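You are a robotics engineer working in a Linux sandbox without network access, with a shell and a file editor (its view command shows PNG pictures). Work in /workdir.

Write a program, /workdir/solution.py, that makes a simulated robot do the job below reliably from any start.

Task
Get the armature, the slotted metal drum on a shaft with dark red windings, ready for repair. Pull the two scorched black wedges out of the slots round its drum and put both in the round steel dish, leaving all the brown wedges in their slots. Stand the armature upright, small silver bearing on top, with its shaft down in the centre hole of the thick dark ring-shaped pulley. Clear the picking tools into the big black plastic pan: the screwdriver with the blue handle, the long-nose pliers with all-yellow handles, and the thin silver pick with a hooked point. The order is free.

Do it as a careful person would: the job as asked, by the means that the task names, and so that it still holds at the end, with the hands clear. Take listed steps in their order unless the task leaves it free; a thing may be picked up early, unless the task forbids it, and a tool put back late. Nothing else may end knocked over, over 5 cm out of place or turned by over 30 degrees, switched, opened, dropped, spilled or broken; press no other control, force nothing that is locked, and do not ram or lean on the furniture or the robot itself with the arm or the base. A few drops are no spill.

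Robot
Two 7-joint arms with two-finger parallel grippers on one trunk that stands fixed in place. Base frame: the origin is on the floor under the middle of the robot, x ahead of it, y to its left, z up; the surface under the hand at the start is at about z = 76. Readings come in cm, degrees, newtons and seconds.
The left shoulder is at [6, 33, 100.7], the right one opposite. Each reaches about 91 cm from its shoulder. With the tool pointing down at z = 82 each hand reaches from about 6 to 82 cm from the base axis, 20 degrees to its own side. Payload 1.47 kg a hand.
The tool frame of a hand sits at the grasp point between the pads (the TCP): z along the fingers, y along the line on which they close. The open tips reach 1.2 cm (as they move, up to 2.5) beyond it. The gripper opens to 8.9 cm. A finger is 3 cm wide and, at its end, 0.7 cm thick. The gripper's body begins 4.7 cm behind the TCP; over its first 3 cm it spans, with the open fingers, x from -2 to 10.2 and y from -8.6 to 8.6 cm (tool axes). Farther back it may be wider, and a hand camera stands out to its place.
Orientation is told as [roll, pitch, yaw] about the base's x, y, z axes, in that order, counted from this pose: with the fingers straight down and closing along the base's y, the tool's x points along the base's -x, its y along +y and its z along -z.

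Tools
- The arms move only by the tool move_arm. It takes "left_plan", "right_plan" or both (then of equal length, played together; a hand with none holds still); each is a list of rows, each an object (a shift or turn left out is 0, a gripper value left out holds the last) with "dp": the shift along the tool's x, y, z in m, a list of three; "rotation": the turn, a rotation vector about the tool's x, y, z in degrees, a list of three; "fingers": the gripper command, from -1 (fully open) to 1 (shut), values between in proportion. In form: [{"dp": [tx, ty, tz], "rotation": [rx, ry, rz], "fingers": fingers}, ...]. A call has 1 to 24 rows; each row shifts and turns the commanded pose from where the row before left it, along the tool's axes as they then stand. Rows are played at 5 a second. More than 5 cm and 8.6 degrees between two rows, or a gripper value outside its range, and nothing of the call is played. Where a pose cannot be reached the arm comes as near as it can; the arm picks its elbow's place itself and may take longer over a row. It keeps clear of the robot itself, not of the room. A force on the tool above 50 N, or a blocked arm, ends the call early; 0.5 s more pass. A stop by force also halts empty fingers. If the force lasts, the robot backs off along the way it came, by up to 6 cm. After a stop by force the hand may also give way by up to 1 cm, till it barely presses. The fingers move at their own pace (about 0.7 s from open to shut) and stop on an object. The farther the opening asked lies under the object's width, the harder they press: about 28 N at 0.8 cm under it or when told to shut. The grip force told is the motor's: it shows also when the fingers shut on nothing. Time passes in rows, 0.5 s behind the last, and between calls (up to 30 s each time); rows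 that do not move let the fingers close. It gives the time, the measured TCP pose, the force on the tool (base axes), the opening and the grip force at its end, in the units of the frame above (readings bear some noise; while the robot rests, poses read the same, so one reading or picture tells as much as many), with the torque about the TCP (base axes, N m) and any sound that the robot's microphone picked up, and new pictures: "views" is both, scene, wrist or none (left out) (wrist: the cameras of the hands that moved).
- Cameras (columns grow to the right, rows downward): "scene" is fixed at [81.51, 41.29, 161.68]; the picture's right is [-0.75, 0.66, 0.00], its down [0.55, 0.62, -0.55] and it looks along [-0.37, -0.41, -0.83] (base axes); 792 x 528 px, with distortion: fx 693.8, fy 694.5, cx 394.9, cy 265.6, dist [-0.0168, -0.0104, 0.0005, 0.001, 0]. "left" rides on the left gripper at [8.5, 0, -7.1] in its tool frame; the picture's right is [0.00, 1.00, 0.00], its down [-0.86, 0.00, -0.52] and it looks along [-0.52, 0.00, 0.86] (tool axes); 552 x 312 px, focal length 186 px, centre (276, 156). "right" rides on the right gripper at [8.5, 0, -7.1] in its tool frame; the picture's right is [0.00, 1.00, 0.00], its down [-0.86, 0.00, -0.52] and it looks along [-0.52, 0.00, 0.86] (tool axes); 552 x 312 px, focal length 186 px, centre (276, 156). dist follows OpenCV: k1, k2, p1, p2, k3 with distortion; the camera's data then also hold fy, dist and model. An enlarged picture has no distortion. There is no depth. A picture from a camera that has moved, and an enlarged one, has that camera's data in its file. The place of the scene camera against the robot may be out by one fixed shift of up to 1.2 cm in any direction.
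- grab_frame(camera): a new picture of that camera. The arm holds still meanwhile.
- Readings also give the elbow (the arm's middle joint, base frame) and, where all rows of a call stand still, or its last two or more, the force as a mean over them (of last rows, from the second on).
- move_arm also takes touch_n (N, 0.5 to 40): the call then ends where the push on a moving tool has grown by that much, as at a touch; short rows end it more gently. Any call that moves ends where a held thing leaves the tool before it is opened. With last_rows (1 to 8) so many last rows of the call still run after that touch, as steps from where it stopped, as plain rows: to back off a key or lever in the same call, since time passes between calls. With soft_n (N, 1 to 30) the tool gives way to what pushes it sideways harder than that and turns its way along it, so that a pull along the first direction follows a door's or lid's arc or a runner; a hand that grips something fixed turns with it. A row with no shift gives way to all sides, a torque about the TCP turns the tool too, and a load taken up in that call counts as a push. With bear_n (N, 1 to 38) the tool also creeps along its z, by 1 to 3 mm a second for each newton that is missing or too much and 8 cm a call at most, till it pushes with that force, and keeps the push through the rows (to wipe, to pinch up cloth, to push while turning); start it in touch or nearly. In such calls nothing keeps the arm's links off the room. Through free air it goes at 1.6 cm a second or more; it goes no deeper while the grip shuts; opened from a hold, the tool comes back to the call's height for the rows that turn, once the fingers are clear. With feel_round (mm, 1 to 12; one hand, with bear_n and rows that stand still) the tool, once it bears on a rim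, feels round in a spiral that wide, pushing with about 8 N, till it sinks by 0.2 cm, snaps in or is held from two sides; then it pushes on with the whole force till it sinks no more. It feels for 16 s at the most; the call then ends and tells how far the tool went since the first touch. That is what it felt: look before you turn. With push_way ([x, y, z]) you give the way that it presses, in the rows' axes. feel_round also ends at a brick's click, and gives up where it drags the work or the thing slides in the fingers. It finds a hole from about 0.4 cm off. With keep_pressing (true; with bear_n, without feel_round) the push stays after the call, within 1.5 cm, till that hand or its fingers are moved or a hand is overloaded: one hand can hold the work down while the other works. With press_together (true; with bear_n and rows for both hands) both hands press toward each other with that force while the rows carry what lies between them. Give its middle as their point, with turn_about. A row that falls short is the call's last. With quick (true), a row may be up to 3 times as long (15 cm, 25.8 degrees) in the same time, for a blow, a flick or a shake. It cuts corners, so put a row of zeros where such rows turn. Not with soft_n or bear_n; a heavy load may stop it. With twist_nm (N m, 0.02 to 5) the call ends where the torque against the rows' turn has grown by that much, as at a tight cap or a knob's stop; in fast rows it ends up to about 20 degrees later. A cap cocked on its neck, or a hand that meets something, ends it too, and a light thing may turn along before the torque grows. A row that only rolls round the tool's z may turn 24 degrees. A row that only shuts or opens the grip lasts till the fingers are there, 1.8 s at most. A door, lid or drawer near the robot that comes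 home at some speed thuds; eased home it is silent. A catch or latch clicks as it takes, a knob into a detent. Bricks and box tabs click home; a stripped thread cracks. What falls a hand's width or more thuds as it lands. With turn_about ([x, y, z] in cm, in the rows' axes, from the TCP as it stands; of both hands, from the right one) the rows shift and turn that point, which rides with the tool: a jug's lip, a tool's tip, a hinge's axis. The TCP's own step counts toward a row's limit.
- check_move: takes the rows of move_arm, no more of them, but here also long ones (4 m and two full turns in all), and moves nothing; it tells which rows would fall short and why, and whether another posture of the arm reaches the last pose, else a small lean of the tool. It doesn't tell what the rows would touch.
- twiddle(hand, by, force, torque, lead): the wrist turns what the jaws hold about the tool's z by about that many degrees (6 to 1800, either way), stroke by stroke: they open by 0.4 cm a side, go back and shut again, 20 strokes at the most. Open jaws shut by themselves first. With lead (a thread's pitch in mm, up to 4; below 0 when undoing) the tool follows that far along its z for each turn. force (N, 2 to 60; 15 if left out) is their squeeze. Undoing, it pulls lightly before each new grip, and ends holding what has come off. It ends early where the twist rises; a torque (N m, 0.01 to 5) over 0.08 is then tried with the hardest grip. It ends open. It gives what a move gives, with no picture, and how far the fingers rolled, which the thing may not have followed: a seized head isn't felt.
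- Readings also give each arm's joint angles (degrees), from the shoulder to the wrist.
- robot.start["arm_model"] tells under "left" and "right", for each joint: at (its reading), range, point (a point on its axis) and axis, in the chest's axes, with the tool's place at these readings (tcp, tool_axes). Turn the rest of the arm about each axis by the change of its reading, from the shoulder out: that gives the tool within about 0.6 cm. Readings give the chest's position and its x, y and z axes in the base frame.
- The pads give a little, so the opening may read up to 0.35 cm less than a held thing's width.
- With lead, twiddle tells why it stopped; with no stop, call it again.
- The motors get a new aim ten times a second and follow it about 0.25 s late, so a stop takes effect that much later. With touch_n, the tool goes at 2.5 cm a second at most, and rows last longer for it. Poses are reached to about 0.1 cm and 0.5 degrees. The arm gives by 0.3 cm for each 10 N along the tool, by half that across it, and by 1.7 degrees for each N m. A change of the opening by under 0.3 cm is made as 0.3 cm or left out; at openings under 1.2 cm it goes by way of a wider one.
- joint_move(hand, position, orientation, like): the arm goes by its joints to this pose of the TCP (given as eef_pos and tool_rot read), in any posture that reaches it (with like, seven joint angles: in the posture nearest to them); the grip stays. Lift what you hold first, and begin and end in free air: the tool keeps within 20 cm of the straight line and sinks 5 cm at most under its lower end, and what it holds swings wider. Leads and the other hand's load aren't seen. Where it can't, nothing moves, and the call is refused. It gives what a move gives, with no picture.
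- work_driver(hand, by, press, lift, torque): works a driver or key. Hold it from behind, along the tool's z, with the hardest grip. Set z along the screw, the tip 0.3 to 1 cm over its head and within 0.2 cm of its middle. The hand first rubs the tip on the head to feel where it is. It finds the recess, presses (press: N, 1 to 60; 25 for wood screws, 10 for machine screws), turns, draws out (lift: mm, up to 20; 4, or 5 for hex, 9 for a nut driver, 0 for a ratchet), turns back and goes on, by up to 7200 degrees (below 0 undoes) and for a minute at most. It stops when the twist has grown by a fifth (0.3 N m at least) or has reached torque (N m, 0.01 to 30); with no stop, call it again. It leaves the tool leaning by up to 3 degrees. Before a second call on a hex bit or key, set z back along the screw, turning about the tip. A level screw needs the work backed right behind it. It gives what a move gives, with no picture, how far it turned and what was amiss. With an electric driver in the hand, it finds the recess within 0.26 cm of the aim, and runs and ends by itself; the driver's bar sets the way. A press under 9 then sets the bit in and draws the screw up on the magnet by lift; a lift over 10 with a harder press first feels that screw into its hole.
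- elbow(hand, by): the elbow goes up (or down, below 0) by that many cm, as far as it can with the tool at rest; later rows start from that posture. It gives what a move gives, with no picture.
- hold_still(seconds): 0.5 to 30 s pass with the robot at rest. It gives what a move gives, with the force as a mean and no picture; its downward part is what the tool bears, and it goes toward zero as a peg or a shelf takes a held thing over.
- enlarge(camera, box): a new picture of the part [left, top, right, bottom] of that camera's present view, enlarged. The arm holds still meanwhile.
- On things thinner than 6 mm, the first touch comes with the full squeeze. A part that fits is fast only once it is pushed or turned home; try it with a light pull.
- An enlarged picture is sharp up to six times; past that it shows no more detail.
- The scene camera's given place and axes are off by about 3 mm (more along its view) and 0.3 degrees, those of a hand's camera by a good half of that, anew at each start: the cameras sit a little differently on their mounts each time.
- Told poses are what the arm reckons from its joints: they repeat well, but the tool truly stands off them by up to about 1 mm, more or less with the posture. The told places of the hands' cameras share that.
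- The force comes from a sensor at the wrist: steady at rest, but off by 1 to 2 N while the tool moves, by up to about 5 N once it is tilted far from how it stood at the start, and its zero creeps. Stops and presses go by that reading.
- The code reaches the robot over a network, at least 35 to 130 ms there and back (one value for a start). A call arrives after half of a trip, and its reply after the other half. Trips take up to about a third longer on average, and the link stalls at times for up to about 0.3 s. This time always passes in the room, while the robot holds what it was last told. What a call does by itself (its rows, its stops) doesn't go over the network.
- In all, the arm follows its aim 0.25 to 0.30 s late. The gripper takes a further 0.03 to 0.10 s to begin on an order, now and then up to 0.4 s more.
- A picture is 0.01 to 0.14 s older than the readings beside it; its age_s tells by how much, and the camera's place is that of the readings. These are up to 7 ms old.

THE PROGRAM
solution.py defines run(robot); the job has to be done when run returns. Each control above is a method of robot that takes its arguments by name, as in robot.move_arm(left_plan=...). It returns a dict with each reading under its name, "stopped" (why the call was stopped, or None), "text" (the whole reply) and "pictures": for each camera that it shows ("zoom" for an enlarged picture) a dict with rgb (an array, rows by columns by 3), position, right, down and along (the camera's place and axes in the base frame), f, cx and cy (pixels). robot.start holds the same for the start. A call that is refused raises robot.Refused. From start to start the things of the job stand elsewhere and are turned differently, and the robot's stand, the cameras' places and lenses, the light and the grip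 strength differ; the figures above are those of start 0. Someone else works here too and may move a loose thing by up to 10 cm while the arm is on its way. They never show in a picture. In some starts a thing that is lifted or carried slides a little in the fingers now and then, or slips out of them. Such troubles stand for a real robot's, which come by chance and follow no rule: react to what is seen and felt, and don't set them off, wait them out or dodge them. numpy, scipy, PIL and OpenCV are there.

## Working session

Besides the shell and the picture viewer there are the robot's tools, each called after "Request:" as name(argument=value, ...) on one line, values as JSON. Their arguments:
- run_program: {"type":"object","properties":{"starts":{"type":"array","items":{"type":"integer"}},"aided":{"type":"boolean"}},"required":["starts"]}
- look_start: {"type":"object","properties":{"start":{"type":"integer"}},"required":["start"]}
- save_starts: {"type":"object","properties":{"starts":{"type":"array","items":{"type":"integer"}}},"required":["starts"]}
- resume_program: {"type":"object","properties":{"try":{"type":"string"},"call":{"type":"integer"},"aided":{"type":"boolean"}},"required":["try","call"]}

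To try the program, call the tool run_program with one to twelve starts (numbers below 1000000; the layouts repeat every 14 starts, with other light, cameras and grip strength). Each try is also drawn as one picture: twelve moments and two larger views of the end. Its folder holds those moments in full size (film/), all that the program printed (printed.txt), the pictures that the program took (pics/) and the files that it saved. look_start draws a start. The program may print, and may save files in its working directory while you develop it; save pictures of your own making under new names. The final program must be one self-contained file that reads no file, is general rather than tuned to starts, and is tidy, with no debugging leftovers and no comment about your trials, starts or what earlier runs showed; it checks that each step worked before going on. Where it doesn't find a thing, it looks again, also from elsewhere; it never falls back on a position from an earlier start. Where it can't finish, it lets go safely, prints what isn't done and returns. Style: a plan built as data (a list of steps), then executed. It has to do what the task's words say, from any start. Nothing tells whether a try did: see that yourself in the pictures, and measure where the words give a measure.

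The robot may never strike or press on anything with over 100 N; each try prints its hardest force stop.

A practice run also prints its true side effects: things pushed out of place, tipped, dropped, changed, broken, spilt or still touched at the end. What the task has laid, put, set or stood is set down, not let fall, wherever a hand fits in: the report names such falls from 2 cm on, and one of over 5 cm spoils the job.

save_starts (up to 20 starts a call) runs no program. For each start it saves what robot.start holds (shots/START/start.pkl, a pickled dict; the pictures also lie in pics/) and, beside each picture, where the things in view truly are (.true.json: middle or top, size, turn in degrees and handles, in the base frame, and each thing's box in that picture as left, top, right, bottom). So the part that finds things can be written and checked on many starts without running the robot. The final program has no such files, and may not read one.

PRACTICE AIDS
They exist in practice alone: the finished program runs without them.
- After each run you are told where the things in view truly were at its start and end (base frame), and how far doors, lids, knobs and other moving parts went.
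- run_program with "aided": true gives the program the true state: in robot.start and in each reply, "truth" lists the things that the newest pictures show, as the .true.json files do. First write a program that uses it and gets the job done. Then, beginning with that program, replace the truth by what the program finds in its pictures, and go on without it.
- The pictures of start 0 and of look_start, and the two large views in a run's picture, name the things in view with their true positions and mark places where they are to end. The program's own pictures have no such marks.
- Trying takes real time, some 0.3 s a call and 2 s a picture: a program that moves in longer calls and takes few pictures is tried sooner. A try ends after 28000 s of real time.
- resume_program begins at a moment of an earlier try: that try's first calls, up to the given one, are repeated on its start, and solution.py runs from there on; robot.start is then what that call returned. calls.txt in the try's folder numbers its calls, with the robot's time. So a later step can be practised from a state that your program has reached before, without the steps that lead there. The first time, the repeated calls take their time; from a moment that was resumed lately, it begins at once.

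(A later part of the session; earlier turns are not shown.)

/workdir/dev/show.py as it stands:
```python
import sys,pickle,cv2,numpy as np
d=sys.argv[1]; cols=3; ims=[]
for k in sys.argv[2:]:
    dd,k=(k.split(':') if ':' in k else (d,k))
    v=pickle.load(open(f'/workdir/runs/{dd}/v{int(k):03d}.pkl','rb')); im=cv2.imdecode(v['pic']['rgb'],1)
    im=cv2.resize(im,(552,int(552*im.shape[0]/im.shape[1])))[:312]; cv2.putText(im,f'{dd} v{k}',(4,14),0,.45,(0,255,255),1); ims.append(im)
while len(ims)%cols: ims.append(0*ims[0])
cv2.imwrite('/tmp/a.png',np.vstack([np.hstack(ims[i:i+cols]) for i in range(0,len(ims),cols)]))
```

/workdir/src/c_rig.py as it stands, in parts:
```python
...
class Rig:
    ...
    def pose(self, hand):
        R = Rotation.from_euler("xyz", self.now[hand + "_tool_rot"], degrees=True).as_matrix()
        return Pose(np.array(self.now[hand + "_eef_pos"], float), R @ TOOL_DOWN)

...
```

Request:
run_program(starts=[21,24,30,39], aided=true)

```text
start 21: the program ran to its end; ended at 849 s after 545 calls; force stops 0; side effects: none; picture: runs/014_start21/film.png
truly, at the start (base frame, cm): scorched slot wedge middle [64.1, 0.2, 83.7], turned -132.0 degrees; steel parts dish middle [38.5, -24.5, 78.1], turned -83.0 degrees; scorched slot wedge middle [61.6, 2.0, 83.3], turned -132.0 degrees; armature middle [62.7, 0.2, 80.2], turned -132.0 degrees; pulley bore top [75.2, 3.1, 76.8], turned -90.0 degrees; screwdriver middle [67.0, -20.1, 77.8], turned 17.0 degrees; drain pan middle [30.8, 20.9, 78.9], turned -163.0 degrees; long nose pliers middle [69.5, -24.1, 77.0], turned 14.0 degrees; hook pick middle [59.7, 6.9, 76.9], turned -32.0 degrees; compressor shaft middle [57.6, 20.4, 87.8], turned to -0.0 degrees (shut 0.0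, open 360.0); socket wrench middle [53.4, 10.0, 76.8], turned 4.0 degrees; compressor middle [58.0, 21.1, 82.0], turned -90.0 degrees; armature bearing middle [60.4, -2.4, 82.9], turned to -0.0 degrees (shut 0.0, open 360.0); slot wedge middle [63.3, 2.5, 82.8], turned -132.0 degrees; slot wedge middle [64.2, 1.8, 82.9], turned -132.0 degrees; wire scrap middle [54.5, -1.6, 76.6], turned -82.0 degrees
truly, at the end (base frame, cm): scorched slot wedge middle [38.9, -26.8, 77.6], turned 81.0 degrees; steel parts dish middle [38.5, -24.5, 78.1], turned -83.0 degrees; scorched slot wedge middle [38.9, -21.9, 77.6], turned -45.0 degrees; armature middle [75.3, 3.1, 82.3], turned 20.0 degrees; pulley bore top [75.2, 3.1, 76.8], turned -90.0 degrees; screwdriver middle [30.7, 22.9, 77.7], turned 25.0 degrees; drain pan middle [30.9, 20.8, 78.9], turned -164.0 degrees; long nose pliers middle [33.8, 17.8, 76.9], turned 15.0 degrees; hook pick middle [29.9, 25.2, 76.8], turned 16.0 degrees
truly, parts that move: compressor shaft turns from 0 (shut) to 360 (open) degrees: -0 at the start, -0 to -0 on the way, -0 at the end; armature bearing turns from 0 (shut) to 360 (open) degrees: -0 at the start, -3.6 to 2 on the way, -3 at the end; long nose pliers handle turns from 0 (shut) to 32 (open) degrees: 0 at the start, 0 to 0 on the way, -0 at the end; puller tip slides from -50 (shut) to 20 (open) mm: -0 at the start, -0 to -0 on the way, -0 at the end; pulley bearing turns from 0 (shut) to 360 (open) degrees: -0 at the start, -0 to -0 on the way, 0 at the end; puller right jaw turns from -8 (shut) to 30 (open) degrees: -0 at the start, -0 to -0 on the way, -0 at the end; puller left jaw turns from -8 (shut) to 30 (open) degrees: -0 at the start, -0 to -0 on the way, -0 at the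 end; puller screw turns from 0 (shut) to 360 (open) degrees: -0 at the start, -0 to -0 on the way, -0 at the end
Setback on the way to 'the armature stands upright in the pulley': the armature slid in the fingers instead of coming up.
Setback on the way to 'the armature stands upright in the pulley': the armature slipped out of the fingers.
Setback on the way to 'one scorched wedge lies in the dish': the armature slipped out of the fingers.
Setback on the way to 'one scorched wedge lies in the dish': the wedge slipped out of the fingers.
Setback on the way to 'the pick lies in the pan': no clear way for the left arm.
Setback on the way to 'the screwdriver lies in the pan': the screwdriver slipped out of the fingers.
The job is done.

start 24: the program ran to its end; ended at 1108 s after 565 calls; force stops 0; side effects: none; picture: runs/014_start24/film.png
truly, at the start (base frame, cm): scorched slot wedge middle [69.1, 10.1, 83.7], turned -132.0 degrees; steel parts dish middle [43.1, -28.2, 78.1], turned -20.0 degrees; scorched slot wedge middle [66.6, 12.0, 83.3], turned -132.0 degrees; armature middle [67.7, 10.2, 80.2], turned -132.0 degrees; pulley bore top [80.2, 13.1, 76.8], turned -90.0 degrees; screwdriver middle [72.0, -10.1, 77.8], turned 17.0 degrees; drain pan middle [36.2, 40.8, 78.9], turned -50.0 degrees; long nose pliers middle [74.5, -14.1, 77.0], turned 14.0 degrees; hook pick middle [64.7, 16.9, 76.9], turned -32.0 degrees; compressor shaft middle [62.6, 30.4, 87.8], turned to -0.0 degrees (shut 0.0, open 360.0); compressor middle [63.0, 31.1, 82.0], turned -90.0 degrees; socket wrench middle [58.4, 20.0, 76.8], turned 4.0 degrees; cold chisel middle [67.9, 23.3, 77.0], turned 1.0 degrees; armature bearing middle [65.4, 7.6, 82.9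], turned to -0.0 degrees (shut 0.0, open 360.0); screw middle [72.9, 27.0, 76.8], turned -60.0 degrees; 8 mm spanner middle [71.1, 17.4, 76.7], turned 147.0 degrees
truly, at the end (base frame, cm): scorched slot wedge middle [43.1, -30.5, 77.5], turned 135.0 degrees; steel parts dish middle [43.1, -28.2, 78.1], turned -20.0 degrees; armature middle [80.2, 12.9, 82.3], turned 6.0 degrees; screwdriver middle [54.4, -15.9, 77.3], turned 36.0 degrees; drain pan middle [36.0, 40.6, 78.9], turned -50.0 degrees; long nose pliers middle [41.6, 37.6, 79.7], turned -53.0 degrees; hook pick middle [32.1, 37.8, 76.8], turned 130.0 degrees; long nose pliers handle middle [42.4, 39.3, 79.3], turned to 0.0 degrees (shut 0.0, open 32.0)
truly, parts that move: compressor shaft turns from 0 (shut) to 360 (open) degrees: -0 at the start, -0 to -0 on the way, -0 at the end; armature bearing turns from 0 (shut) to 360 (open) degrees: -0 at the start, -6.6 to -0 on the way, -6.5 at the end; long nose pliers handle turns from 0 (shut) to 32 (open) degrees: 0 at the start, 0 to 0 on the way, 0 at the end; puller tip slides from -50 (shut) to 20 (open) mm: -0 at the start, -0 to -0 on the way, -0 at the end; puller right jaw turns from -8 (shut) to 30 (open) degrees: -0 at the start, -0 to -0 on the way, -0 at the end; pulley bearing turns from 0 (shut) to 360 (open) degrees: -0 at the start, -0 to -0 on the way, -0 at the end; puller left jaw turns from -8 (shut) to 30 (open) degrees: -0 at the start, -0 to -0 on the way, -0 at the end
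Setback on the way to 'the armature stands upright in the pulley': the armature slipped out of the fingers.
Setback on the way to 'the armature stands upright in the pulley': the armature slipped out of the fingers.
Setback on the way to 'one scorched wedge lies in the dish': the wedge slipped out of the fingers.
Setback on the way to 'the screwdriver lies in the pan': the screwdriver slipped out of the fingers.
Setback on the way to 'the screwdriver lies in the pan': the pan is no longer where it was.
Setback on the way to 'the screwdriver lies in the pan': the screwdriver came down on something.
Setback on the way to 'the screwdriver lies in the pan': the pan is no longer where it was.
Setback on the way to 'the screwdriver lies in the pan': the screwdriver came down on something.
Setback on the way to 'the screwdriver lies in the pan': the pan is no longer where it was.
Not done: the screwdriver lies in the pan.

start 30: the program ran to its end; ended at 808 s after 570 calls; force stops 0; side effects: wedge was dropped, not set down; scorched slot wedge was let fall 7 cm into its place; picture: runs/014_start30/film.png
truly, at the start (base frame, cm): scorched slot wedge middle [64.1, 5.1, 83.7], turned -132.0 degrees; steel parts dish middle [35.9, -14.0, 78.1], turned -19.0 degrees; scorched slot wedge middle [61.6, 7.0, 83.3], turned -132.0 degrees; armature middle [62.7, 5.2, 80.2], turned -132.0 degrees; pulley bore top [75.2, 8.1, 76.8], turned -90.0 degrees; screwdriver middle [67.0, -15.1, 77.8], turned 17.0 degrees; drain pan middle [31.1, 25.3, 78.9], turned 52.0 degrees; long nose pliers middle [69.5, -19.1, 77.0], turned 14.0 degrees; hook pick middle [59.7, 11.9, 76.9], turned -32.0 degrees; compressor shaft middle [57.6, 25.4, 87.8], turned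 to -0.0 degrees (shut 0.0, open 360.0); armature bearing middle [60.4, 2.6, 82.9], turned to -0.0 degrees (shut 0.0, open 360.0); wire scrap middle [54.5, 3.4, 76.6], turned -82.0 degrees; extension bar middle [61.4, -0.6, 77.0], turned -164.0 degrees; deep socket middle [64.2, -4.5, 77.3], turned -129.0 degrees; socket wrench middle [53.4, 15.0, 76.8], turned 4.0 degrees; long nose pliers handle middle [68.2, -17.8, 77.0], turned to 0.0 degrees (shut 0.0, open 32.0)
truly, at the end (base frame, cm): scorched slot wedge middle [71.6, -2.4, 77.4], turned 103.0 degrees; steel parts dish middle [35.9, -14.0, 78.1], turned -19.0 degrees; armature middle [75.4, 8.5, 82.3], turned -1.0 degrees; screwdriver middle [29.8, 26.7, 77.7], turned 59.0 degrees; drain pan middle [31.2, 25.3, 78.9], turned 52.0 degrees; long nose pliers middle [35.2, 24.6, 76.9], turned 52.0 degrees; hook pick middle [27.6, 28.4, 76.8], turned 53.0 degrees
truly, parts that move: compressor shaft turns from 0 (shut) to 360 (open) degrees: -0 at the start, -0 to -0 on the way, -0 at the end; armature bearing turns from 0 (shut) to 360 (open) degrees: -0 at the start, -0.4 to 2.7 on the way, 2.5 at the end; long nose pliers handle turns from 0 (shut) to 32 (open) degrees: 0 at the start, 0 to 0 on the way, 0 at the end; puller tip slides from -50 (shut) to 20 (open) mm: -0 at the start, -0 to -0 on the way, -0 at the end; puller right jaw turns from -8 (shut) to 30 (open) degrees: -0 at the start, -0 to -0 on the way, -0 at the end; pulley bearing turns from 0 (shut) to 360 (open) degrees: -0 at the start, -0 to -0 on the way, 0 at the end; puller screw turns from 0 (shut) to 360 (open) degrees: -0 at the start, -0 to -0 on the way, -0 at the end; puller left jaw turns from -8 (shut) to 30 (open) degrees: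 -0 at the start, -0 to -0 on the way, 0 at the end
Setback on the way to 'the armature stands upright in the pulley': the armature slipped out of the fingers.
Setback on the way to 'one scorched wedge lies in the dish': the armature slipped out of the fingers.
Setback on the way to 'one scorched wedge lies in the dish': the wedge slipped out of the fingers.
Setback on the way to 'both scorched wedges lie in the dish': the wedge is no longer where it was.
Setback on the way to 'both scorched wedges lie in the dish': the wedge is no longer where it was.
Setback on the way to 'both scorched wedges lie in the dish': the wedge is no longer where it was.
Setback on the way to 'both scorched wedges lie in the dish': a wedge is nowhere to be seen.
Not done: both scorched wedges lie in the dish.

start 39: the program ran to its end; ended at 763 s after 408 calls; force stops 0; side effects: none; picture: runs/014_start39/film.png
truly, at the start (base frame, cm): steel parts dish middle [40.1, -37.0, 78.1], turned 112.0 degrees; scorched slot wedge middle [66.6, 2.0, 83.3], turned -132.0 degrees; armature middle [67.7, 0.2, 80.2], turned -132.0 degrees; pulley bore top [80.2, 3.1, 76.8], turned -90.0 degrees; screwdriver middle [72.0, -20.1, 77.8], turned 17.0 degrees; drain pan middle [35.0, -7.5, 78.9], turned -60.0 degrees; long nose pliers middle [74.5, -24.1, 77.0], turned 14.0 degrees; hook pick middle [64.7, 6.9, 76.9], turned -32.0 degrees; armature bearing middle [65.4, -2.4, 82.9], turned to -0.0 degrees (shut 0.0, open 360.0); extension bar middle [66.4, -5.6, 77.0], turned -164.0 degrees
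truly, at the end (base frame, cm): scorched slot wedge middle [82.6, 0.6, 83.7], turned 153.0 degrees; steel parts dish middle [40.1, -37.0, 78.1], turned 112.0 degrees; scorched slot wedge middle [83.6, 3.6, 83.7], turned 153.0 degrees; armature middle [80.2, 3.1, 82.3], turned 153.0 degrees; screwdriver middle [33.3, -8.3, 77.7], turned -59.0 degrees; drain pan middle [34.5, -7.7, 78.9], turned -59.0 degrees; long nose pliers middle [72.5, -17.7, 77.0], turned 73.0 degrees; hook pick middle [31.1, -9.9, 76.8], turned -61.0 degrees
truly, parts that move: armature bearing turns from 0 (shut) to 360 (open) degrees: -0 at the start, -32.4 to -0 on the way, -32.4 at the end; compressor shaft turns from 0 (shut) to 360 (open) degrees: -0 at the start, -0 to -0 on the way, -0 at the end; long nose pliers handle turns from 0 (shut) to 32 (open) degrees: 0 at the start, 0 to 0.1 on the way, -0 at the end; puller tip slides from -50 (shut) to 20 (open) mm: -0 at the start, -0 to -0 on the way, -0 at the end; pulley bearing turns from 0 (shut) to 360 (open) degrees: -0 at the start, -0 to -0 on the way, -0 at the end; puller left jaw turns from -8 (shut) to 30 (open) degrees: -0 at the start, -0 to -0 on the way, -0 at the end; puller right jaw turns from -8 (shut) to 30 (open) degrees: -0 at the start, -0 to -0 on the way, -0 at the end; puller screw turns from 0 (shut) to 360 (open) degrees: -0 at the start, -0 to -0 on the way, -0 at the end
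pped out of the fingers.
Setback on the way to 'the armature stands upright in the pulley': no way within reach.
Setback on the way to 'the armature stands upright in the pulley': no way within reach.
Setback on the way to 'the armature stands upright in the pulley': no way within reach.
Setback on the way to 'the armature stands upright in the pulley': no way within reach.
Setback on the way to 'one scorched wedge lies in the dish': no way within reach.
Setback on the way to 'one scorched wedge lies in the dish': no way within reach.
Setback on the way to 'one scorched wedge lies in the dish': no way within reach.
Setback on the way to 'one scorched wedge lies in the dish': no way within reach.
Setback on the way to 'one scorched wedge lies in the dish': no way within reach.
Setback on the way to 'one scorched wedge lies in the dish': no way within reach.
Setback on the way to 'both scorched wedges lie in the dish': no way within reach.
Setback on the way to 'both scorched wedges lie in the dish': no way within reach.
Setback on the way to 'both scorched wedges lie in the dish': no way within reach.
Setback on the way to 'both scorched wedges lie in the dish': no way within reach.
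Setback on the way to 'both scorched wedges lie in the dish': no way within reach.
Setback on the way to 'both scorched wedges lie in the dish': no way within reach.
Setback on the way to 'the pick lies in the pan': the fingers did not get down beside the pick.
Setback on the way to 'the pick lies in the pan': the fingers did not get down beside the pick.
Setback on the way to 'the pick lies in the pan': the pick has been moved.
Setback on the way to 'the pick lies in the pan': the fingers did not get down beside the pick.
Setback on the way to 'the pliers lie in the pan': the pliers slipped out of the fingers.
Setback on the way to 'the pliers lie in the pan': the pliers slipped out of the fingers.
Setback on the way to 'the pliers lie in the pan': the fingers did not get down beside the pliers.
Setback on the way to 'the pliers lie in the pan': the fingers closed to 4.40 cm, not on something 3.8 cm wide.
Setback on the way to 'the pliers lie in the pan': the fingers closed to 4.40 cm, not on something 3.8 cm wide.
Setback on the way to 'the pliers lie in the pan': the fingers closed to 4.40 cm, not on something 3.8 cm wide.
Not done: the armature stands upright in the pulley; one scorched wedge lies in the dish; both scorched wedges lie in the dish; the pliers lie in the pan.
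```

```bash
cd /workdir; cat > dev/lg.sh <<'E'
#!/bin/sh
# lg.sh RUN from to : condensed log
sed -n "${2:-1},${3:-999}p" /workdir/runs/$1/log.txt | sed 's/Setback on the way to//; s/the commanded pose.*//; s/scorched//' | cut -c1-125
E
chmod +x dev/lg.sh; grep -n -v "^  v.*\(pan\|dish\|pick\)\|rest\|lower\|feel\|clasp" runs/014_start21/log.txt | sed 's/Setback on the way to//' | cut -c1-130 | head -75
```

```text
1:SURVEY 0
2:  v5 pulley 0.91 err [0.05, 0.15] 0 
3:  v6 armature 0.31 err [23.7, -27.6, -0.25] 59.7
4:  v8 armature 0.31 err [22.91, -27.44, -0.09] 59.2
5:  v9 armature 0.17 err [31.76, -34.91, -0.05] 132.3
6:  v10 armature 0.61 err [0.12, 0.18, -0.1] 1.5
7:  v11 armature_at 0.58 err [0.04, -0.04, -0.32] 1.9
8:  signs -34:0.14 -17:0.83 1:0.01 19:0.01 36:0.99 true [-17, 35]
9:ROUTE armature left (None, 45, True, 161) t 57
10:  v13 armature_at 0.69 err [0.19, 0.15, -0.24] 1.0
14:PRINT  'the armature stands upright in the pulley': the armature slid in the fingers instead of coming up.
16:  v14 armature 0.57 err [0.04, -0.08, -0.27] 1.8
17:  v15 armature_at 0.57 err [0.04, -0.05, -0.36] 2.0
18:  signs -34:0.17 -16:0.78 1:0.03 20:0.00 37:0.99 true [-18, 36]
19:ROUTE armature right (None, 45, True, 162) t 94
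20:  v17 armature_at 0.66 err [0.05, 0.16, -0.2] 0.3
24:   ~ armature [63.0, 0.4, 80.2] -133.0 -> [63.5, 0.4, 84.7] 29.0 5
25:  v18 pulley 0.89 err [0.05, 0.15] 0 
26:  v19 armature_at 0.78 err [-0.04, 0.1, 0.29] 0.7
27:DROP armature 6 of 11 at [68.55, 1.56, 87.49]
29:PRINT  'the armature stands upright in the pulley': the armature slipped out of the fingers.
30:   ~ armature [63.5, 0.4, 84.7] 29.0 -> [49.4, 1.1, 79.8] 57.0 118
31:  v20 armature 0.35 err [23.83, 1.27, 2.72] 123.1
32:  REFUSED joint_move was refused: it found no way there; nothing moved
33:SURVEY 0
34:  v26 armature 0.31 err [37.01, -28.51, 0.14] 118.6
35:  v28 armature 0.31 err [36.23, -28.63, 0.14] 117.7
36:  v29 armature 0.18 err [45.19, -36.04, 0.19] 37.7
37:  v30 armature 0.65 err [0.04, 0.09, -0.13] 71.9
38:ROUTE righting right (None, 90, True, 0) t 172
39:  v31 armature_at 0.55 err [0.05, 0.08, 0.0] 71.4
44:   ~ armature [49.4, 1.1, 79.8] 57.0 -> [49.2, 0.5, 79.7] 74.0 53
45:  v32 armature 0.65 err [-0.02, 0.14, 0.13] 80.7
46:  v33 armature_at 0.68 err [-0.03, -0.04, -0.26] 81.1
47:  signs -45:0.21 -27:0.00 -9:0.08 7:0.11 28:0.26 45:0.11 true [99, 153]
48:ROUTE armature left (None, 53, True, 70) t 213
49:  v35 armature_at 0.71 err [-0.18, 0.09, -0.28] 80.3
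53:   ~ armature [49.2, 0.5, 79.7] 74.0 -> [63.2, 1.9, 85.0] 154.0 1
54:  v36 pulley 0.86 err [0.05, -0.11] 0 
55:  v37 armature_at 0.71 err [0.08, -0.02, -0.08] 0.7
57:   ~ armature [63.2, 1.9, 85.0] 154.0 -> [75.2, 3.3, 82.3] 154.0 0
58:  v38 armature 0.75 err [-0.08, -0.08, 0.12] 1.2
59:  v39 armature 0.77 err [-0.09, -0.08, 0.07] 1.2
60:  v40 armature_at 0.48 err [0.05, 0.09, 0.02] 0.4
61:  signs -35:0.10 -17:0.08 3:0.09 19:0.01 39:0.02 true [73, 127]
62:  v42 armature_at 0.49 err [-0.32, -0.28, -0.12] 4.2
63:  signs -39:0.31 -24:0.09 -4:0.04 14:0.07 29:0.03 47:0.50 true [119, 174]
64:  v44 armature_at 0.58 err [-0.23, -0.01, -0.03] 3.0
65:  signs -46:0.48 -29:0.15 -12:0.09 5:0.13 25:0.16 43:0.22 true [168, -137]
66:  v46 armature_at 0.57 err [-0.08, -0.02, -0.07] 1.8
67:  signs -37:0.17 -20:0.09 -3:0.06 17:0.14 35:0.09 true [-146, -92]
68:  v48 wedges true [[77.7, 0.9, 83.7], [78.6, 3.9, 83.7]]
69:  v49 wedges true [[77.7, 0.9, 83.7], [78.6, 3.9, 83.7]]
70:  v50 wedges true [[77.7, 0.9, 83.7], [78.6, 3.9, 83.7]]
71:  v51 wedges true [[77.7, 0.9, 83.7], [78.6, 3.9, 83.7]]
72:  v52 wedges (0.35, [71.6, 10.0]) true [[77.7, 0.9, 83.7], [78.6, 3.9, 83.7]]
73:  v53 wedges (0.36, [71.7, 10.0]) true [[77.7, 0.9, 83.7], [78.6, 3.9, 83.7]]
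74:  v54 wedges true [[77.7, 0.9, 83.7], [78.6, 3.9, 83.7]]
75:  v55 wedges true [[77.7, 0.9, 83.7], [78.6, 3.9, 83.7]]
76:  v56 wedges true [[77.7, 0.9, 83.7], [78.6, 3.9, 83.7]]
77:  v57 wedges true [[77.7, 0.9, 83.7], [78.6, 3.9, 83.7]]
78:  v58 wedges true [[77.7, 0.9, 83.7], [78.6, 3.9, 83.7]]
79:ROUTE turning left (220, 37, True, -112) t 289
80:  v59 armature_at 0.75 err [0.07, -0.09, -0.0] 0.9
84:DROP armature 4 of 20 at [75.13, 3.13, 83.74]
86:PRINT  'one scorched wedge lies in the dish': the armature slipped out of the fingers.
87:  v60 armature 0.75 err [-0.05, -0.07, 0.04] 1.0
88:  v61 armature_at 0.49 err [0.15, 0.11, 0.0] 0.2
89:  signs -40:0.18 -22:0.11 -4:0.08 14:0.03 34:0.06 true [52, 105]
90:  v63 armature_at 0.51 err [-0.19, -0.2, -0.1] 2.8
91:  signs -43:0.34 -27:0.12 -9:0.09 10:0.08 28:0.06 46:0.34 true [99, 153]
92:  v65 armature_at 0.58 err [-0.23, 0.06, -0.05] 1.9
93:  signs -47:0.48 -32:0.27 -16:0.16 2:0.05 21:0.25 39:0.38 true [147, -159]
94:  v67 armature_at 0.59 err [-0.05, 0.1, -0.1] 3.3
95:  signs -41:0.19 -24:0.14 -7:0.01 13:0.00 30:0.10 47:0.18 true [-168, -113]
```

```bash
cd /workdir; dev/lg.sh 014_start39 | awk '!/rest/' | head -42; echo ...; dev/lg.sh 014_start39 | grep -n "" | sed -n '/ROUTE pick/,$p' | grep -v "rest\|armature\|PRINT\|pan " | head -70
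```

```text
SURVEY 0
  v5 pulley 0.91 err [0.01, -0.28] 0 
  v6 armature 0.3 err [22.78, -27.74, -0.22] 59.1
  v8 armature 0.31 err [22.83, -27.81, -0.32] 58.8
  v9 armature 0.56 err [0.19, -0.1, -0.2] 3.9
  v10 armature_at 0.58 err [-0.11, 0.19, -0.37] 3.1
  signs -33:0.16 -15:0.74 3:0.00 19:0.01 38:1.00 true [-17, 36]
ROUTE armature right (None, 45, True, 161) t 61
  v12 armature_at 0.65 err [0.39, 0.11, -0.22] 1.6
  clasp right 7.56
DROP armature 35 of 47 at [63.24, -2.31, 83.26]
PRINT  'the armature stands upright in the pulley': the armature slipped out of the fingers.
   ~ armature [67.7, 0.2, 80.2] -132.0 -> [61.7, -1.1, 80.2] -10.0 53
  v13 armature 0.52 err [0.0, -0.28, -0.11] 37.8
  v14 armature_at 0.55 err [-0.24, -0.02, -0.28] 38.1
  signs -34:0.17 -17:0.14 2:0.98 20:0.14 38:0.10 true [-50, 3]
ROUTE armature right (None, 53, True, 0) t 113
  v16 armature_at 0.66 err [-0.07, -0.39, -0.08] 37.8
  clasp right 7.6
   ~ armature [61.7, -1.1, 80.2] -10.0 -> [68.6, 0.3, 84.9] 4.0 1
  v17 pulley 0.88 err [0.01, -0.28] 0 
  v18 armature_at 0.7 err [-0.01, -0.23, 0.15] 0.4
DROP armature 6 of 10 at [74.23, 1.45, 87.49]
PRINT  'the armature stands upright in the pulley': the armature slipped out of the fingers.
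   ~ armature [68.6, 0.2, 84.9] 4.0 -> [65.0, 0.5, 80.3] -166.0 116
  v19 armature 0.52 err [-0.2, -0.18, -0.32] 20.3
PRINT  'the armature stands upright in the pulley': no way within reach.
  v20 armature 0.54 err [-0.07, -0.24, -0.06] 18.2
PRINT  'the armature stands upright in the pulley': no way within reach.
  v21 armature 0.55 err [-0.07, -0.25, -0.06] 18.2
PRINT  'the armature stands upright in the pulley': no way within reach.
  v22 armature 0.53 err [-0.07, -0.24, -0.08] 18.1
PRINT  'the armature stands upright in the pulley': no way within reach.
  v23 armature 0.54 err [-0.08, -0.25, -0.01] 18.1
  v24 armature 0.54 err [-0.07, -0.24, -0.12] 18.1
PRINT  'one  wedge lies in the dish': no way within reach.
  v25 armature 0.55 err [-0.08, -0.24, -0.05] 18.2
PRINT  'one  wedge lies in the dish': no way within reach.
  v26 armature 0.54 err [-0.08, -0.24, -0.12] 18.1
PRINT  'one  wedge lies in the dish': no way within reach.
  v27 armature 0.55 err [-0.08, -0.25, -0.04] 18.2
PRINT  'one  wedge lies in the dish': no way within reach.
...
73:ROUTE pick left (1, 0, 28, -27) t 235
74:  v49 pick 0.74 err [-0.35, 0.12] -1 0.02 0.56 0.41 0.74 0.25
75:  feel left 3.92 z 82.43
77:  v50 pick 0.72 err [-0.26, 0.03] 0 0.12 0.60 0.45 0.73 0.22
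78:  REFUSED joint_move was refused: it found no way there; nothing moved
79:ROUTE pick right (1, 0, 28, -29) t 263
80:  v51 pick 0.47 err [1.36, -0.99] -178 -0.26 0.42 0.33 0.75 0.37
81:  v53 pick 0.74 err [-0.01, -0.14] -1 0.05 0.58 0.42 0.74 0.10
82:  feel right 0.45 z 83.27
83:  feel right 4.59 z 83.1
85:  v54 pick 0.69 err [-0.01, -0.31] -1 0.16 0.57 0.41 0.74 0.10
86:ROUTE pick left (1, 0, 18, -27) t 297
87:  v55 pick 0.46 err [1.28, -0.91] -178 -0.20 0.44 0.34 0.75 0.29
88:  v57 pick 0.48 err [1.19, -0.82] -178 -0.19 0.47 0.38 0.75 0.36
89:  v58 pick 0.48 err [1.19, -0.82] -178 -0.22 0.46 0.37 0.75 0.39
90:  v59 pick 0.39 err [-5.05, 3.54] 34 -0.14 0.52 0.37 -0.20 0.01
91:  v60 pick 0.44 err [0.08, 0.12] 0 0.05 0.43 0.45 -0.25 -0.09
92:  v62 pick 0.59 err [2.3, -12.62] -130 0.05 0.59 0.37 -0.20 0.37
94:  v63 pick 0.51 err [1.96, -12.28] -130 -0.05 0.60 0.41 -0.08 0.24
95:  v65 pick 0.47 err [1.11, -0.82] -176 -0.32 0.47 0.32 0.75 0.39
96:  v66 pick 0.48 err [1.96, -12.28] -130 -0.07 0.60 0.41 -0.07 0.26
97:  v67 pick 0.35 err [15.29, -15.27] -148 -0.13 0.52 0.43 -0.25 0.10
98:  v68 pick 0.51 err [1.96, -12.28] -130 -0.05 0.60 0.42 -0.08 0.25
99:  v70 pick 0.45 err [1.11, -0.82] -176 -0.34 0.39 0.24 0.75 0.39
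100:  v71 pick 0.46 err [1.96, -12.28] -130 -0.07 0.60 0.41 -0.08 0.28
101:  v72 pick 0.47 err [1.11, -0.82] -176 -0.33 0.44 0.30 0.75 0.40
102:  v73 pick 0.29 err [5.63, 6.27] -153 -0.04 -0.38 0.49 -0.01 0.68
103:  v75 pick 0.72 err [-0.26, 0.12] -1 0.09 0.59 0.42 0.70 0.14
104:ROUTE pick right (1, 0, 18, -27) t 363
105:  v76 pick 0.48 err [1.36, -0.99] -178 -0.24 0.44 0.34 0.75 0.46
106:  v78 pick 0.49 err [1.36, -0.99] -178 -0.22 0.48 0.38 0.75 0.46
107:  v79 pick 0.48 err [1.36, -0.99] -178 -0.23 0.44 0.34 0.75 0.48
108:  v80 pick 0.39 err [-4.96, 3.54] 35 -0.14 0.56 0.43 -0.22 0.01
109:  v81 pick 0.58 err [0.16, 0.03] 0 0.04 0.50 0.46 -0.25 0.35
110:  feel right 4.02 z 82.46
113:  v82 pick 0.7 err [-0.52, 0.03] -1 0.11 0.30 0.38 0.72 0.16
114:ROUTE pick left (1, 0, 28, -27) t 397
115:  feel left 0.17 z 85.39
116:  v83 pick 0.44 err [1.36, -0.91] -178 -0.28 0.43 0.34 0.74 0.59
117:  v85 pick 0.44 err [1.36, -0.91] -178 -0.28 0.45 0.36 0.74 0.60
118:  v86 pick 0.5 err [1.87, -12.36] -132 0.05 0.59 0.44 -0.16 0.45
119:  v87 pick 0.35 err [7.43, -0.4] 173 -0.28 0.51 0.48 0.72 0.09
120:  v88 pick 0.71 err [0.08, 0.12] 0 0.13 0.35 0.40 0.74 0.28
121:  feel left 0.9 z 79.41
122:  clasp left 0.88
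124:   ~ hook pick [64.7, 6.9, 76.9] -32.0 -> [31.5, -9.7, 83.9] -61.0 1
126:  lower pick high by 0.72
127:   ~ hook pick [31.5, -9.7, 83.9] -61.0 -> [31.1, -9.9, 76.8] -61.0 0
128:  v90 pick 0.8 err [-0.33, 0.23] -1 0.10 0.51 0.41 0.64 0.07
130:  v92 screwdriver 0.89 err [-0.44, 0.1] 0 
131:ROUTE screwdriver right (0, 0, 0, -76) t 459
132:  v93 screwdriver 0.85 err [-0.11, -0.23] 0 
133:  feel right 0.87 z 78.97
134:  clasp right 2.6
135:   ~ screwdriver [72.0, -20.1, 77.8] 17.0 -> [33.2, -8.3, 85.2] -59.0 0
137:  lower screwdriver high by 0.11
138:   ~ screwdriver [33.2, -8.3, 85.2] -59.0 -> [33.3, -8.3, 77.7] -59.0 0
139:  v95 screwdriver 0.87 err [0.01, -0.22] -1 
141:  v97 pliers 0.81 err [-0.17, -0.21] 1 
142:ROUTE pliers right (0, 0, 0, -75) t 518
143:  v98 pliers 0.82 err [-0.28, -0.32] -1 
144:  feel right 0.76 z 78.79
145:  clasp right 4.0
146:  STOP stopped in row 6 (right hand): the held thing left the tool; 
148:   ~ long nose pliers [74.5, -24.1, 77.0] 14.0 -> [72.9, -24.1, 77.0] 15.0 0
149:  v99 pliers 0.77 err [-0.14, -0.35] -2 
150:ROUTE pliers right (0, 0, 10, -73) t 549
151:  v100 pliers 0.84 err [-0.25, -0.24] 0 
152:  feel right 0.76 z 79.03
153:  clasp right 4.0
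```

```bash
cd /workdir; dev/lg.sh 014_start21 11 16; dev/lg.sh 014_start39 42 72 | grep -v "PRINT\|armature 0.5" ; dev/lg.sh 014_start39 153 200| grep -v "rest\|armature\|pan "; python3 dev/show.py 014_start39 19 49 51 99 102 104 014_start21:20 014_start21:30 014_start21:32; grep -n "armature" runs/014_start39/log.txt | tail -4
```

```text
  rest [0.1, 0.2, -0.4]
  clasp left 7.56
  rest [1.1, -0.5, 1.8]
PRINT  'the armature stands upright in the pulley': the armature slid in the fingers instead of coming up.
  feel left 3.99 z 81.49
  v14 armature 0.57 err [0.04, -0.08, -0.27] 1.8
SURVEY 0
  v40 pick 0.42 err [2.13, -12.62] -130 -0.07 0.60 0.40 -0.18 0.60
  v42 pick 0.39 err [2.13, -12.62] -130 -0.08 0.60 0.40 -0.18 0.59
  v43 pick 0.33 err [5.21, -16.04] -93 -0.06 0.53 -0.05 0.74 -0.02
  v44 pick 0.24 err [2.13, -12.62] -130 -0.07 -0.40 0.39 -0.17 0.50
  v45 pick 0.38 err [5.89, 5.93] -153 0.02 -0.40 0.50 0.02 0.61
  v47 pick 0.71 err [0.08, -0.4] -1 0.07 0.59 0.36 0.74 0.03
  v48 pan 0.87 err [0.11, -0.28] 0 
  clasp right 4.0
  STOP stopped in row 5 (right hand): the held thing left the tool; 
PRINT  'the pliers lie in the pan': the pliers slipped out of the fingers.
   ~ long nose pliers [72.9, -24.1, 77.0] 15.0 -> [71.8, -24.5, 77.0] 17.0 0
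  v101 pliers 0.82 err [-0.07, -0.17] 0 
ROUTE pliers right (0, 0, 0, -77) t 579
  feel right 0.17 z 84.78
  v102 pliers 0.82 err [-0.3, -0.28] 0 
  feel right 1.75 z 79.8
PRINT  'the pliers lie in the pan': the fingers did not get down beside the pliers.
   ~ long nose pliers [71.8, -24.5, 77.0] 17.0 -> [72.6, -17.8, 77.0] 75.0 0
  v103 pliers 0.61 err [-2.31, -10.12] -175 
ROUTE pliers right (0, 180, 0, 40) t 605
  v104 pliers 0.65 err [-2.86, -10.23] 178 
  feel right 0.76 z 78.81
PRINT  'the pliers lie in the pan': the fingers closed to 4.40 cm, not on something 3.8 cm wide.
  v105 pliers 0.63 err [-3.08, -9.78] 177 
ROUTE pliers right (0, 180, 10, 48) t 636
  v106 pliers 0.65 err [-2.97, -10.12] 178 
  feel right 0.76 z 79.03
PRINT  'the pliers lie in the pan': the fingers closed to 4.40 cm, not on something 3.8 cm wide.
  v107 pliers 0.65 err [-3.14, -9.88] 178 
ROUTE pliers right (0, 180, 0, 48) t 666
  feel right 0.17 z 85.01
  v108 pliers 0.65 err [-3.02, -10.22] 179 
  feel right 0.76 z 78.81
PRINT  'the pliers lie in the pan': the fingers closed to 4.40 cm, not on something 3.8 cm wide.
  v109 pliers 0.65 err [-3.18, -9.77] 179 
  signs -46:0.23 -28:0.00 -8:0.02 10:0.01 27:0.33 44:0.01 true [98, 151]
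  clasp right 7.52
  v114 pulley 0.86 err [-0.08, -0.36] 0 
192:  lower armature high by 0.22
193:   ~ armature [69.1, -2.0, 85.2] 153.0 -> [80.2, 3.1, 82.3] 153.0 0
194:  v116 armature 0.75 err [-0.08, -0.33, 0.15] 1.6
195:PRINT Not done: the armature stands upright in the pulley; one scorched wedge lies in the dish; both scorched wedges lie in the dish; the pliers lie in the pan.
```

View /tmp/a.png

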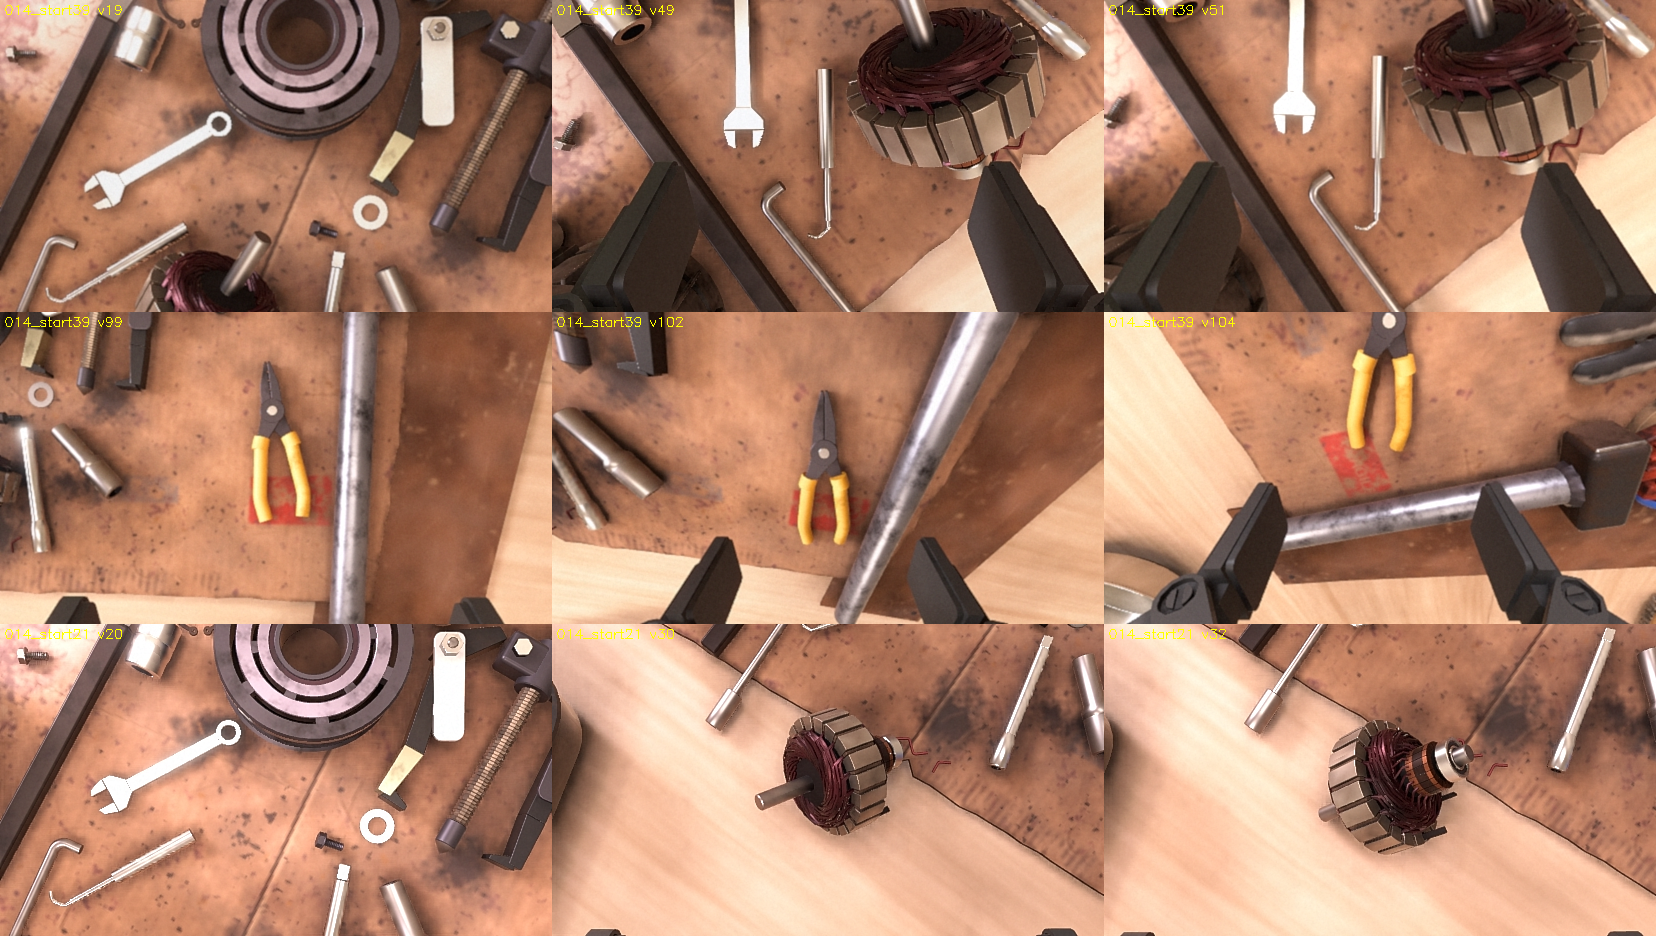

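```bash
cd /workdir; for r in runs/009* runs/01*; do [ -f $r/log.txt ] && echo $r $(grep -h "^ROUTE\|left the tool\|clasp\|^DROP\|slid in" $r/log.txt | sed 's/ROUTE \(...\)[a-z]* \(.\)[a-z]* (\(.*\)) t.*/\1\2/; s/.*in row \([0-9]*\).*left the tool.*/SLIP\1/; s/  clasp [a-z]* /:/; s/DROP.*/drop/; s/.*slid in.*/SLID/' | tr '\n' ' ' | sed 's/ :/:/g'); done
```

```text
runs/009_start0 arml:7.57 SLIP5 armr:7.51 pulr:2.64 pulr:2.64 pulr:2.64 pulr:2.64 pulr:2.68 pulr:2.68 picr picr scrr:2.6 plir:3.87
runs/009_start10 arml:7.56 SLIP6 arml:7.56 arml:7.59 pulr pulr pulr pulr pulr pulr pulr pulr pulr picl picl picl picl scrl:2.61 plir:3.96 SLIP23 plil plil:3.8 SLIP24 plil plil
runs/012_start0 arml:7.6 pulr:2.68:0.16 pulr:2.68:0.16 picr:0.88 scrr:2.6 plir:4.0
runs/012_start10 arml:7.56 SLIP9 pulr:2.28:0.17 wedl picl:0.89 scrl:2.61 plir:3.96 plil:3.83
runs/012_start3 armr:7.56 SLIP7 picr picr:0.88 scrr:2.6 plir:3.92
runs/012_start5 arml:7.55 pulr:2.28:0.17 pulr:2.65:0.17 picl:0.88 scrr:2.58 plir:3.94
runs/013_start0 arml:7.57 pulr:2.68:0.16 pulr:2.64:0.16 picr:0.88 scrr:2.56 plir:4.0
runs/013_start10 arml:7.56 SLIP5 arml:7.59 pulr:2.28:0.17 arml:7.56 arml:7.56 pulr picl:0.89 scrl:2.61 plir:3.96 plil:3.89 SLIP11 plil:3.93
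runs/013_start3 armr:7.56 pulr:2.28:0.16 pulr:2.28:0.16 picr:0.88 scrr:2.56 plir:3.92
runs/014_start21 arml:7.56 SLID armr:7.56 drop rigr:7.56 arml:7.53 turl:7.56 drop turl:7.6 pulr:2.29:0.15 drop pulr:2.23:0.15 wedl:0.15 picr:0.87 scrr:2.57 drop scrr:2.6 plir:3.97
runs/014_start24 arml:7.6 drop arml:7.56 drop arml:7.56 pulr:2.28:0.16 drop wedr:0.4 turl:7.6 pulr:2.28:0.16 picl:0.92 scrl:2.6 drop scrl:2.56 scrl:2.6 scrl:2.24 scrl:2.6 scrl:2.44 plir:3.92 plil:3.88
runs/014_start30 arml:7.56 drop rigl:7.53 armr:7.53 turl:7.56 drop pulr:2.28:0.15 drop turl:7.59 pulr:2.28:0.15 wedr wedr wedr picr:0.87 scrr:2.61 plir:3.96
runs/014_start39 armr:7.56 drop armr:7.6 drop picl picr picl picr picl:0.88 scrr:2.6 plir:4.0 SLIP6 plir:4.0 SLIP5 plir plir plir plir armr:7.52
```

```bash
cd /workdir; dev/lg.sh 014_start24 | grep -n "" | sed -n '/DROP wedge/,$p' | grep -v "rest\|armature\|signs\|pick" | cut -c1-120 | head -90
```

```text
54:DROP wedge 10 of 27 at [63.88, -4.54, 86.73]
56:PRINT  'one  wedge lies in the dish': the wedge slipped out of the fingers.
57:  v35 dish 0.89 err [0.17, -0.21] 0 
58:  v36 wedges true [[65.6, -2.8, 76.7], [80.5, 9.4, 83.7]]
59:  v37 wedges (0.85, [65.8, -2.9]) true [[65.6, -2.8, 76.7], [80.5, 9.4, 83.7]]
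60:  v38 wedges (0.89, [65.8, -2.9]) true [[65.6, -2.8, 76.7], [80.5, 9.4, 83.7]]
61:ROUTE wedge right (0, 0, 0, -9) t 273
62:  v39 wedges (0.71, [65.8, -2.9]) true [[65.6, -2.8, 76.7], [80.5, 9.4, 83.7]]
63:  feel right 0.86 z 78.96
64:  clasp right 0.4
65:  v40 dish 0.8 err [0.01, -0.21] 0 
66:  lower wedge high by -0.14
67:  v41 dish 0.9 err [0.17, -0.21] 0 
68:  v42 wedges (1.0, [43.2, -30.6]) true [[43.1, -30.5, 77.5], [80.5, 9.4, 83.7]]
72:ROUTE turning left (200, 45, True, -55) t 326
75:  clasp left 7.6
81:ROUTE pull right (54, 0) t 366
82:  clasp left 2.28
85:  feel right 0.71 z 84.89
86:  clasp right 0.16
87:  v52 dish 0.75 err [0.01, -0.05] 0 
88:  lower wedge high by 0.8
89:  v53 dish 0.89 err [0.17, -0.21] 0 
90:  v54 wedges (1.0, [43.2, -30.6]) (1.0, [43.8, -26.2]) true [[43.1, -30.5, 77.5], [43.7, -26.0, 77.6]]
91:SURVEY 0
93:  v60 pan 0.88 err [0.02, 0.09] 1 
96:  feel left 0.93 z 79.25
97:  clasp left 0.92
99:  v62 pan 0.79 err [0.02, 0.53] 1 
103:  v64 pan 0.85 err [0.0, 0.07] 1 
104:  v65 screwdriver 0.87 err [0.0, 0.1] 0 
105:ROUTE screwdriver left (0, 0, 18, 113) t 548
106:  v66 screwdriver 0.86 err [0.0, 0.21] 0 
107:  feel left 0.86 z 79.3
108:  clasp left 2.6
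109:DROP screwdriver 18 of 42 at [40.27, -9.98, 86.56]
111:PRINT  'the screwdriver lies in the pan': the screwdriver slipped out of the fingers.
112:   ~ screwdriver [72.0, -10.1, 77.8] 17.0 -> [54.4, -16.1, 77.3] 37.0 135
113:  v67 screwdriver 0.03 err [-11.57, 5.3] -118 
114:  v69 screwdriver 0.58 err [-5.8, -5.03] -175 
115:ROUTE screwdriver left (0, 180, 0, -91) t 584
116:  v70 screwdriver 0.59 err [-7.02, -5.14] -180 
117:  feel left 0.35 z 78.45
118:  clasp left 2.56
119:   ~ screwdriver [54.4, -16.1, 77.3] 37.0 -> [40.7, 33.3, 84.9] -49.0 135
120:  v71 pan 0.24 err [0.67, 0.07] -1 
121:  v72 pan 0.21 err [3.56, -2.16] -19 
122:  v74 pan 0.34 err [5.56, -7.04] -6 
123:  v75 pan 0.32 err [-4.22, -14.6] -87 
124:  v76 pan 0.34 err [6.22, -7.04] -4 
125:  v77 pan 0.49 err [-0.22, 0.51] 1 
126:  v79 pan 0.62 err [3.11, -3.49] -1 
127:   ~ screwdriver [40.7, 33.2, 84.9] -49.0 -> [43.6, 29.5, 84.9] -51.0 135
128:  v80 pan 0.03 err [2.89, -1.93] -9 
129:  v81 pan 0.2 err [4.22, -7.71] -37 
130:  v83 pan 0.26 err [-3.33, -16.16] -87 
131:  v84 pan 0.11 err [1.11, -15.27] 62 
132:  v85 pan 0.18 err [11.33, -9.71] 20 
133:  v86 pan 0.42 err [4.89, -5.04] 3 
134:  v88 pan 0.42 err [4.89, -5.04] 3 
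135:  v89 pan 0.46 err [-0.44, 1.18] 1 
136:  v90 pan 0.39 err [6.67, -7.93] -3 
137:PRINT  'the screwdriver lies in the pan': the pan is no longer where it was.
138:  feel left 1.06 z 78.56
139:   ~ screwdriver [43.6, 29.5, 85.0] -51.0 -> [54.4, -16.0, 77.3] 37.0 135
140:  v91 screwdriver 0.87 err [0.06, 0.1] 0 
141:ROUTE screwdriver left (0, 0, 0, -88) t 667
142:  v92 screwdriver 0.86 err [0.17, 0.22] -1 
143:  feel left 0.34 z 78.44
144:  clasp left 2.6
145:   ~ screwdriver [54.4, -16.0, 77.3] 37.0 -> [37.9, 36.6, 85.1] -51.0 135
146:  v93 pan 0.51 err [2.0, -2.38] -5 
147:  lower screwdriver high by 4.44
148:PRINT  'the screwdriver lies in the pan': the screwdriver came down on something.
149:  feel left 1.08 z 78.58
150:   ~ screwdriver [37.9, 36.6, 85.1] -51.0 -> [54.5, -16.0, 77.3] 36.0 135
151:  v94 screwdriver 0.61 err [-6.46, -4.45] 179 
152:  v95 pan 0.93 err [0.0, 0.07] 1 
153:ROUTE screwdriver left (0, 180, 10, -84) t 754
154:  v96 screwdriver 0.58 err [-7.02, -4.67] 177 
155:  feel left 0.37 z 78.68
156:  clasp left 2.24
157:   ~ screwdriver [54.5, -16.0, 77.3] 36.0 -> [40.6, 33.6, 85.0] -46.0 135
158:  v97 pan 0.27 err [0.44, -0.16] 1 
159:  v98 pan 0.28 err [0.22, -2.16] 15 
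160:  v100 pan 0.33 err [6.22, -7.93] -8 
161:  v101 pan 0.31 err [-5.56, -13.27] -80 
162:  v102 pan 0.29 err [0.44, -0.16] 1 
163:  v103 pan 0.53 err [-0.22, 0.51] 1 
164:  v105 pan 0.63 err [3.11, -3.27] -1 
```

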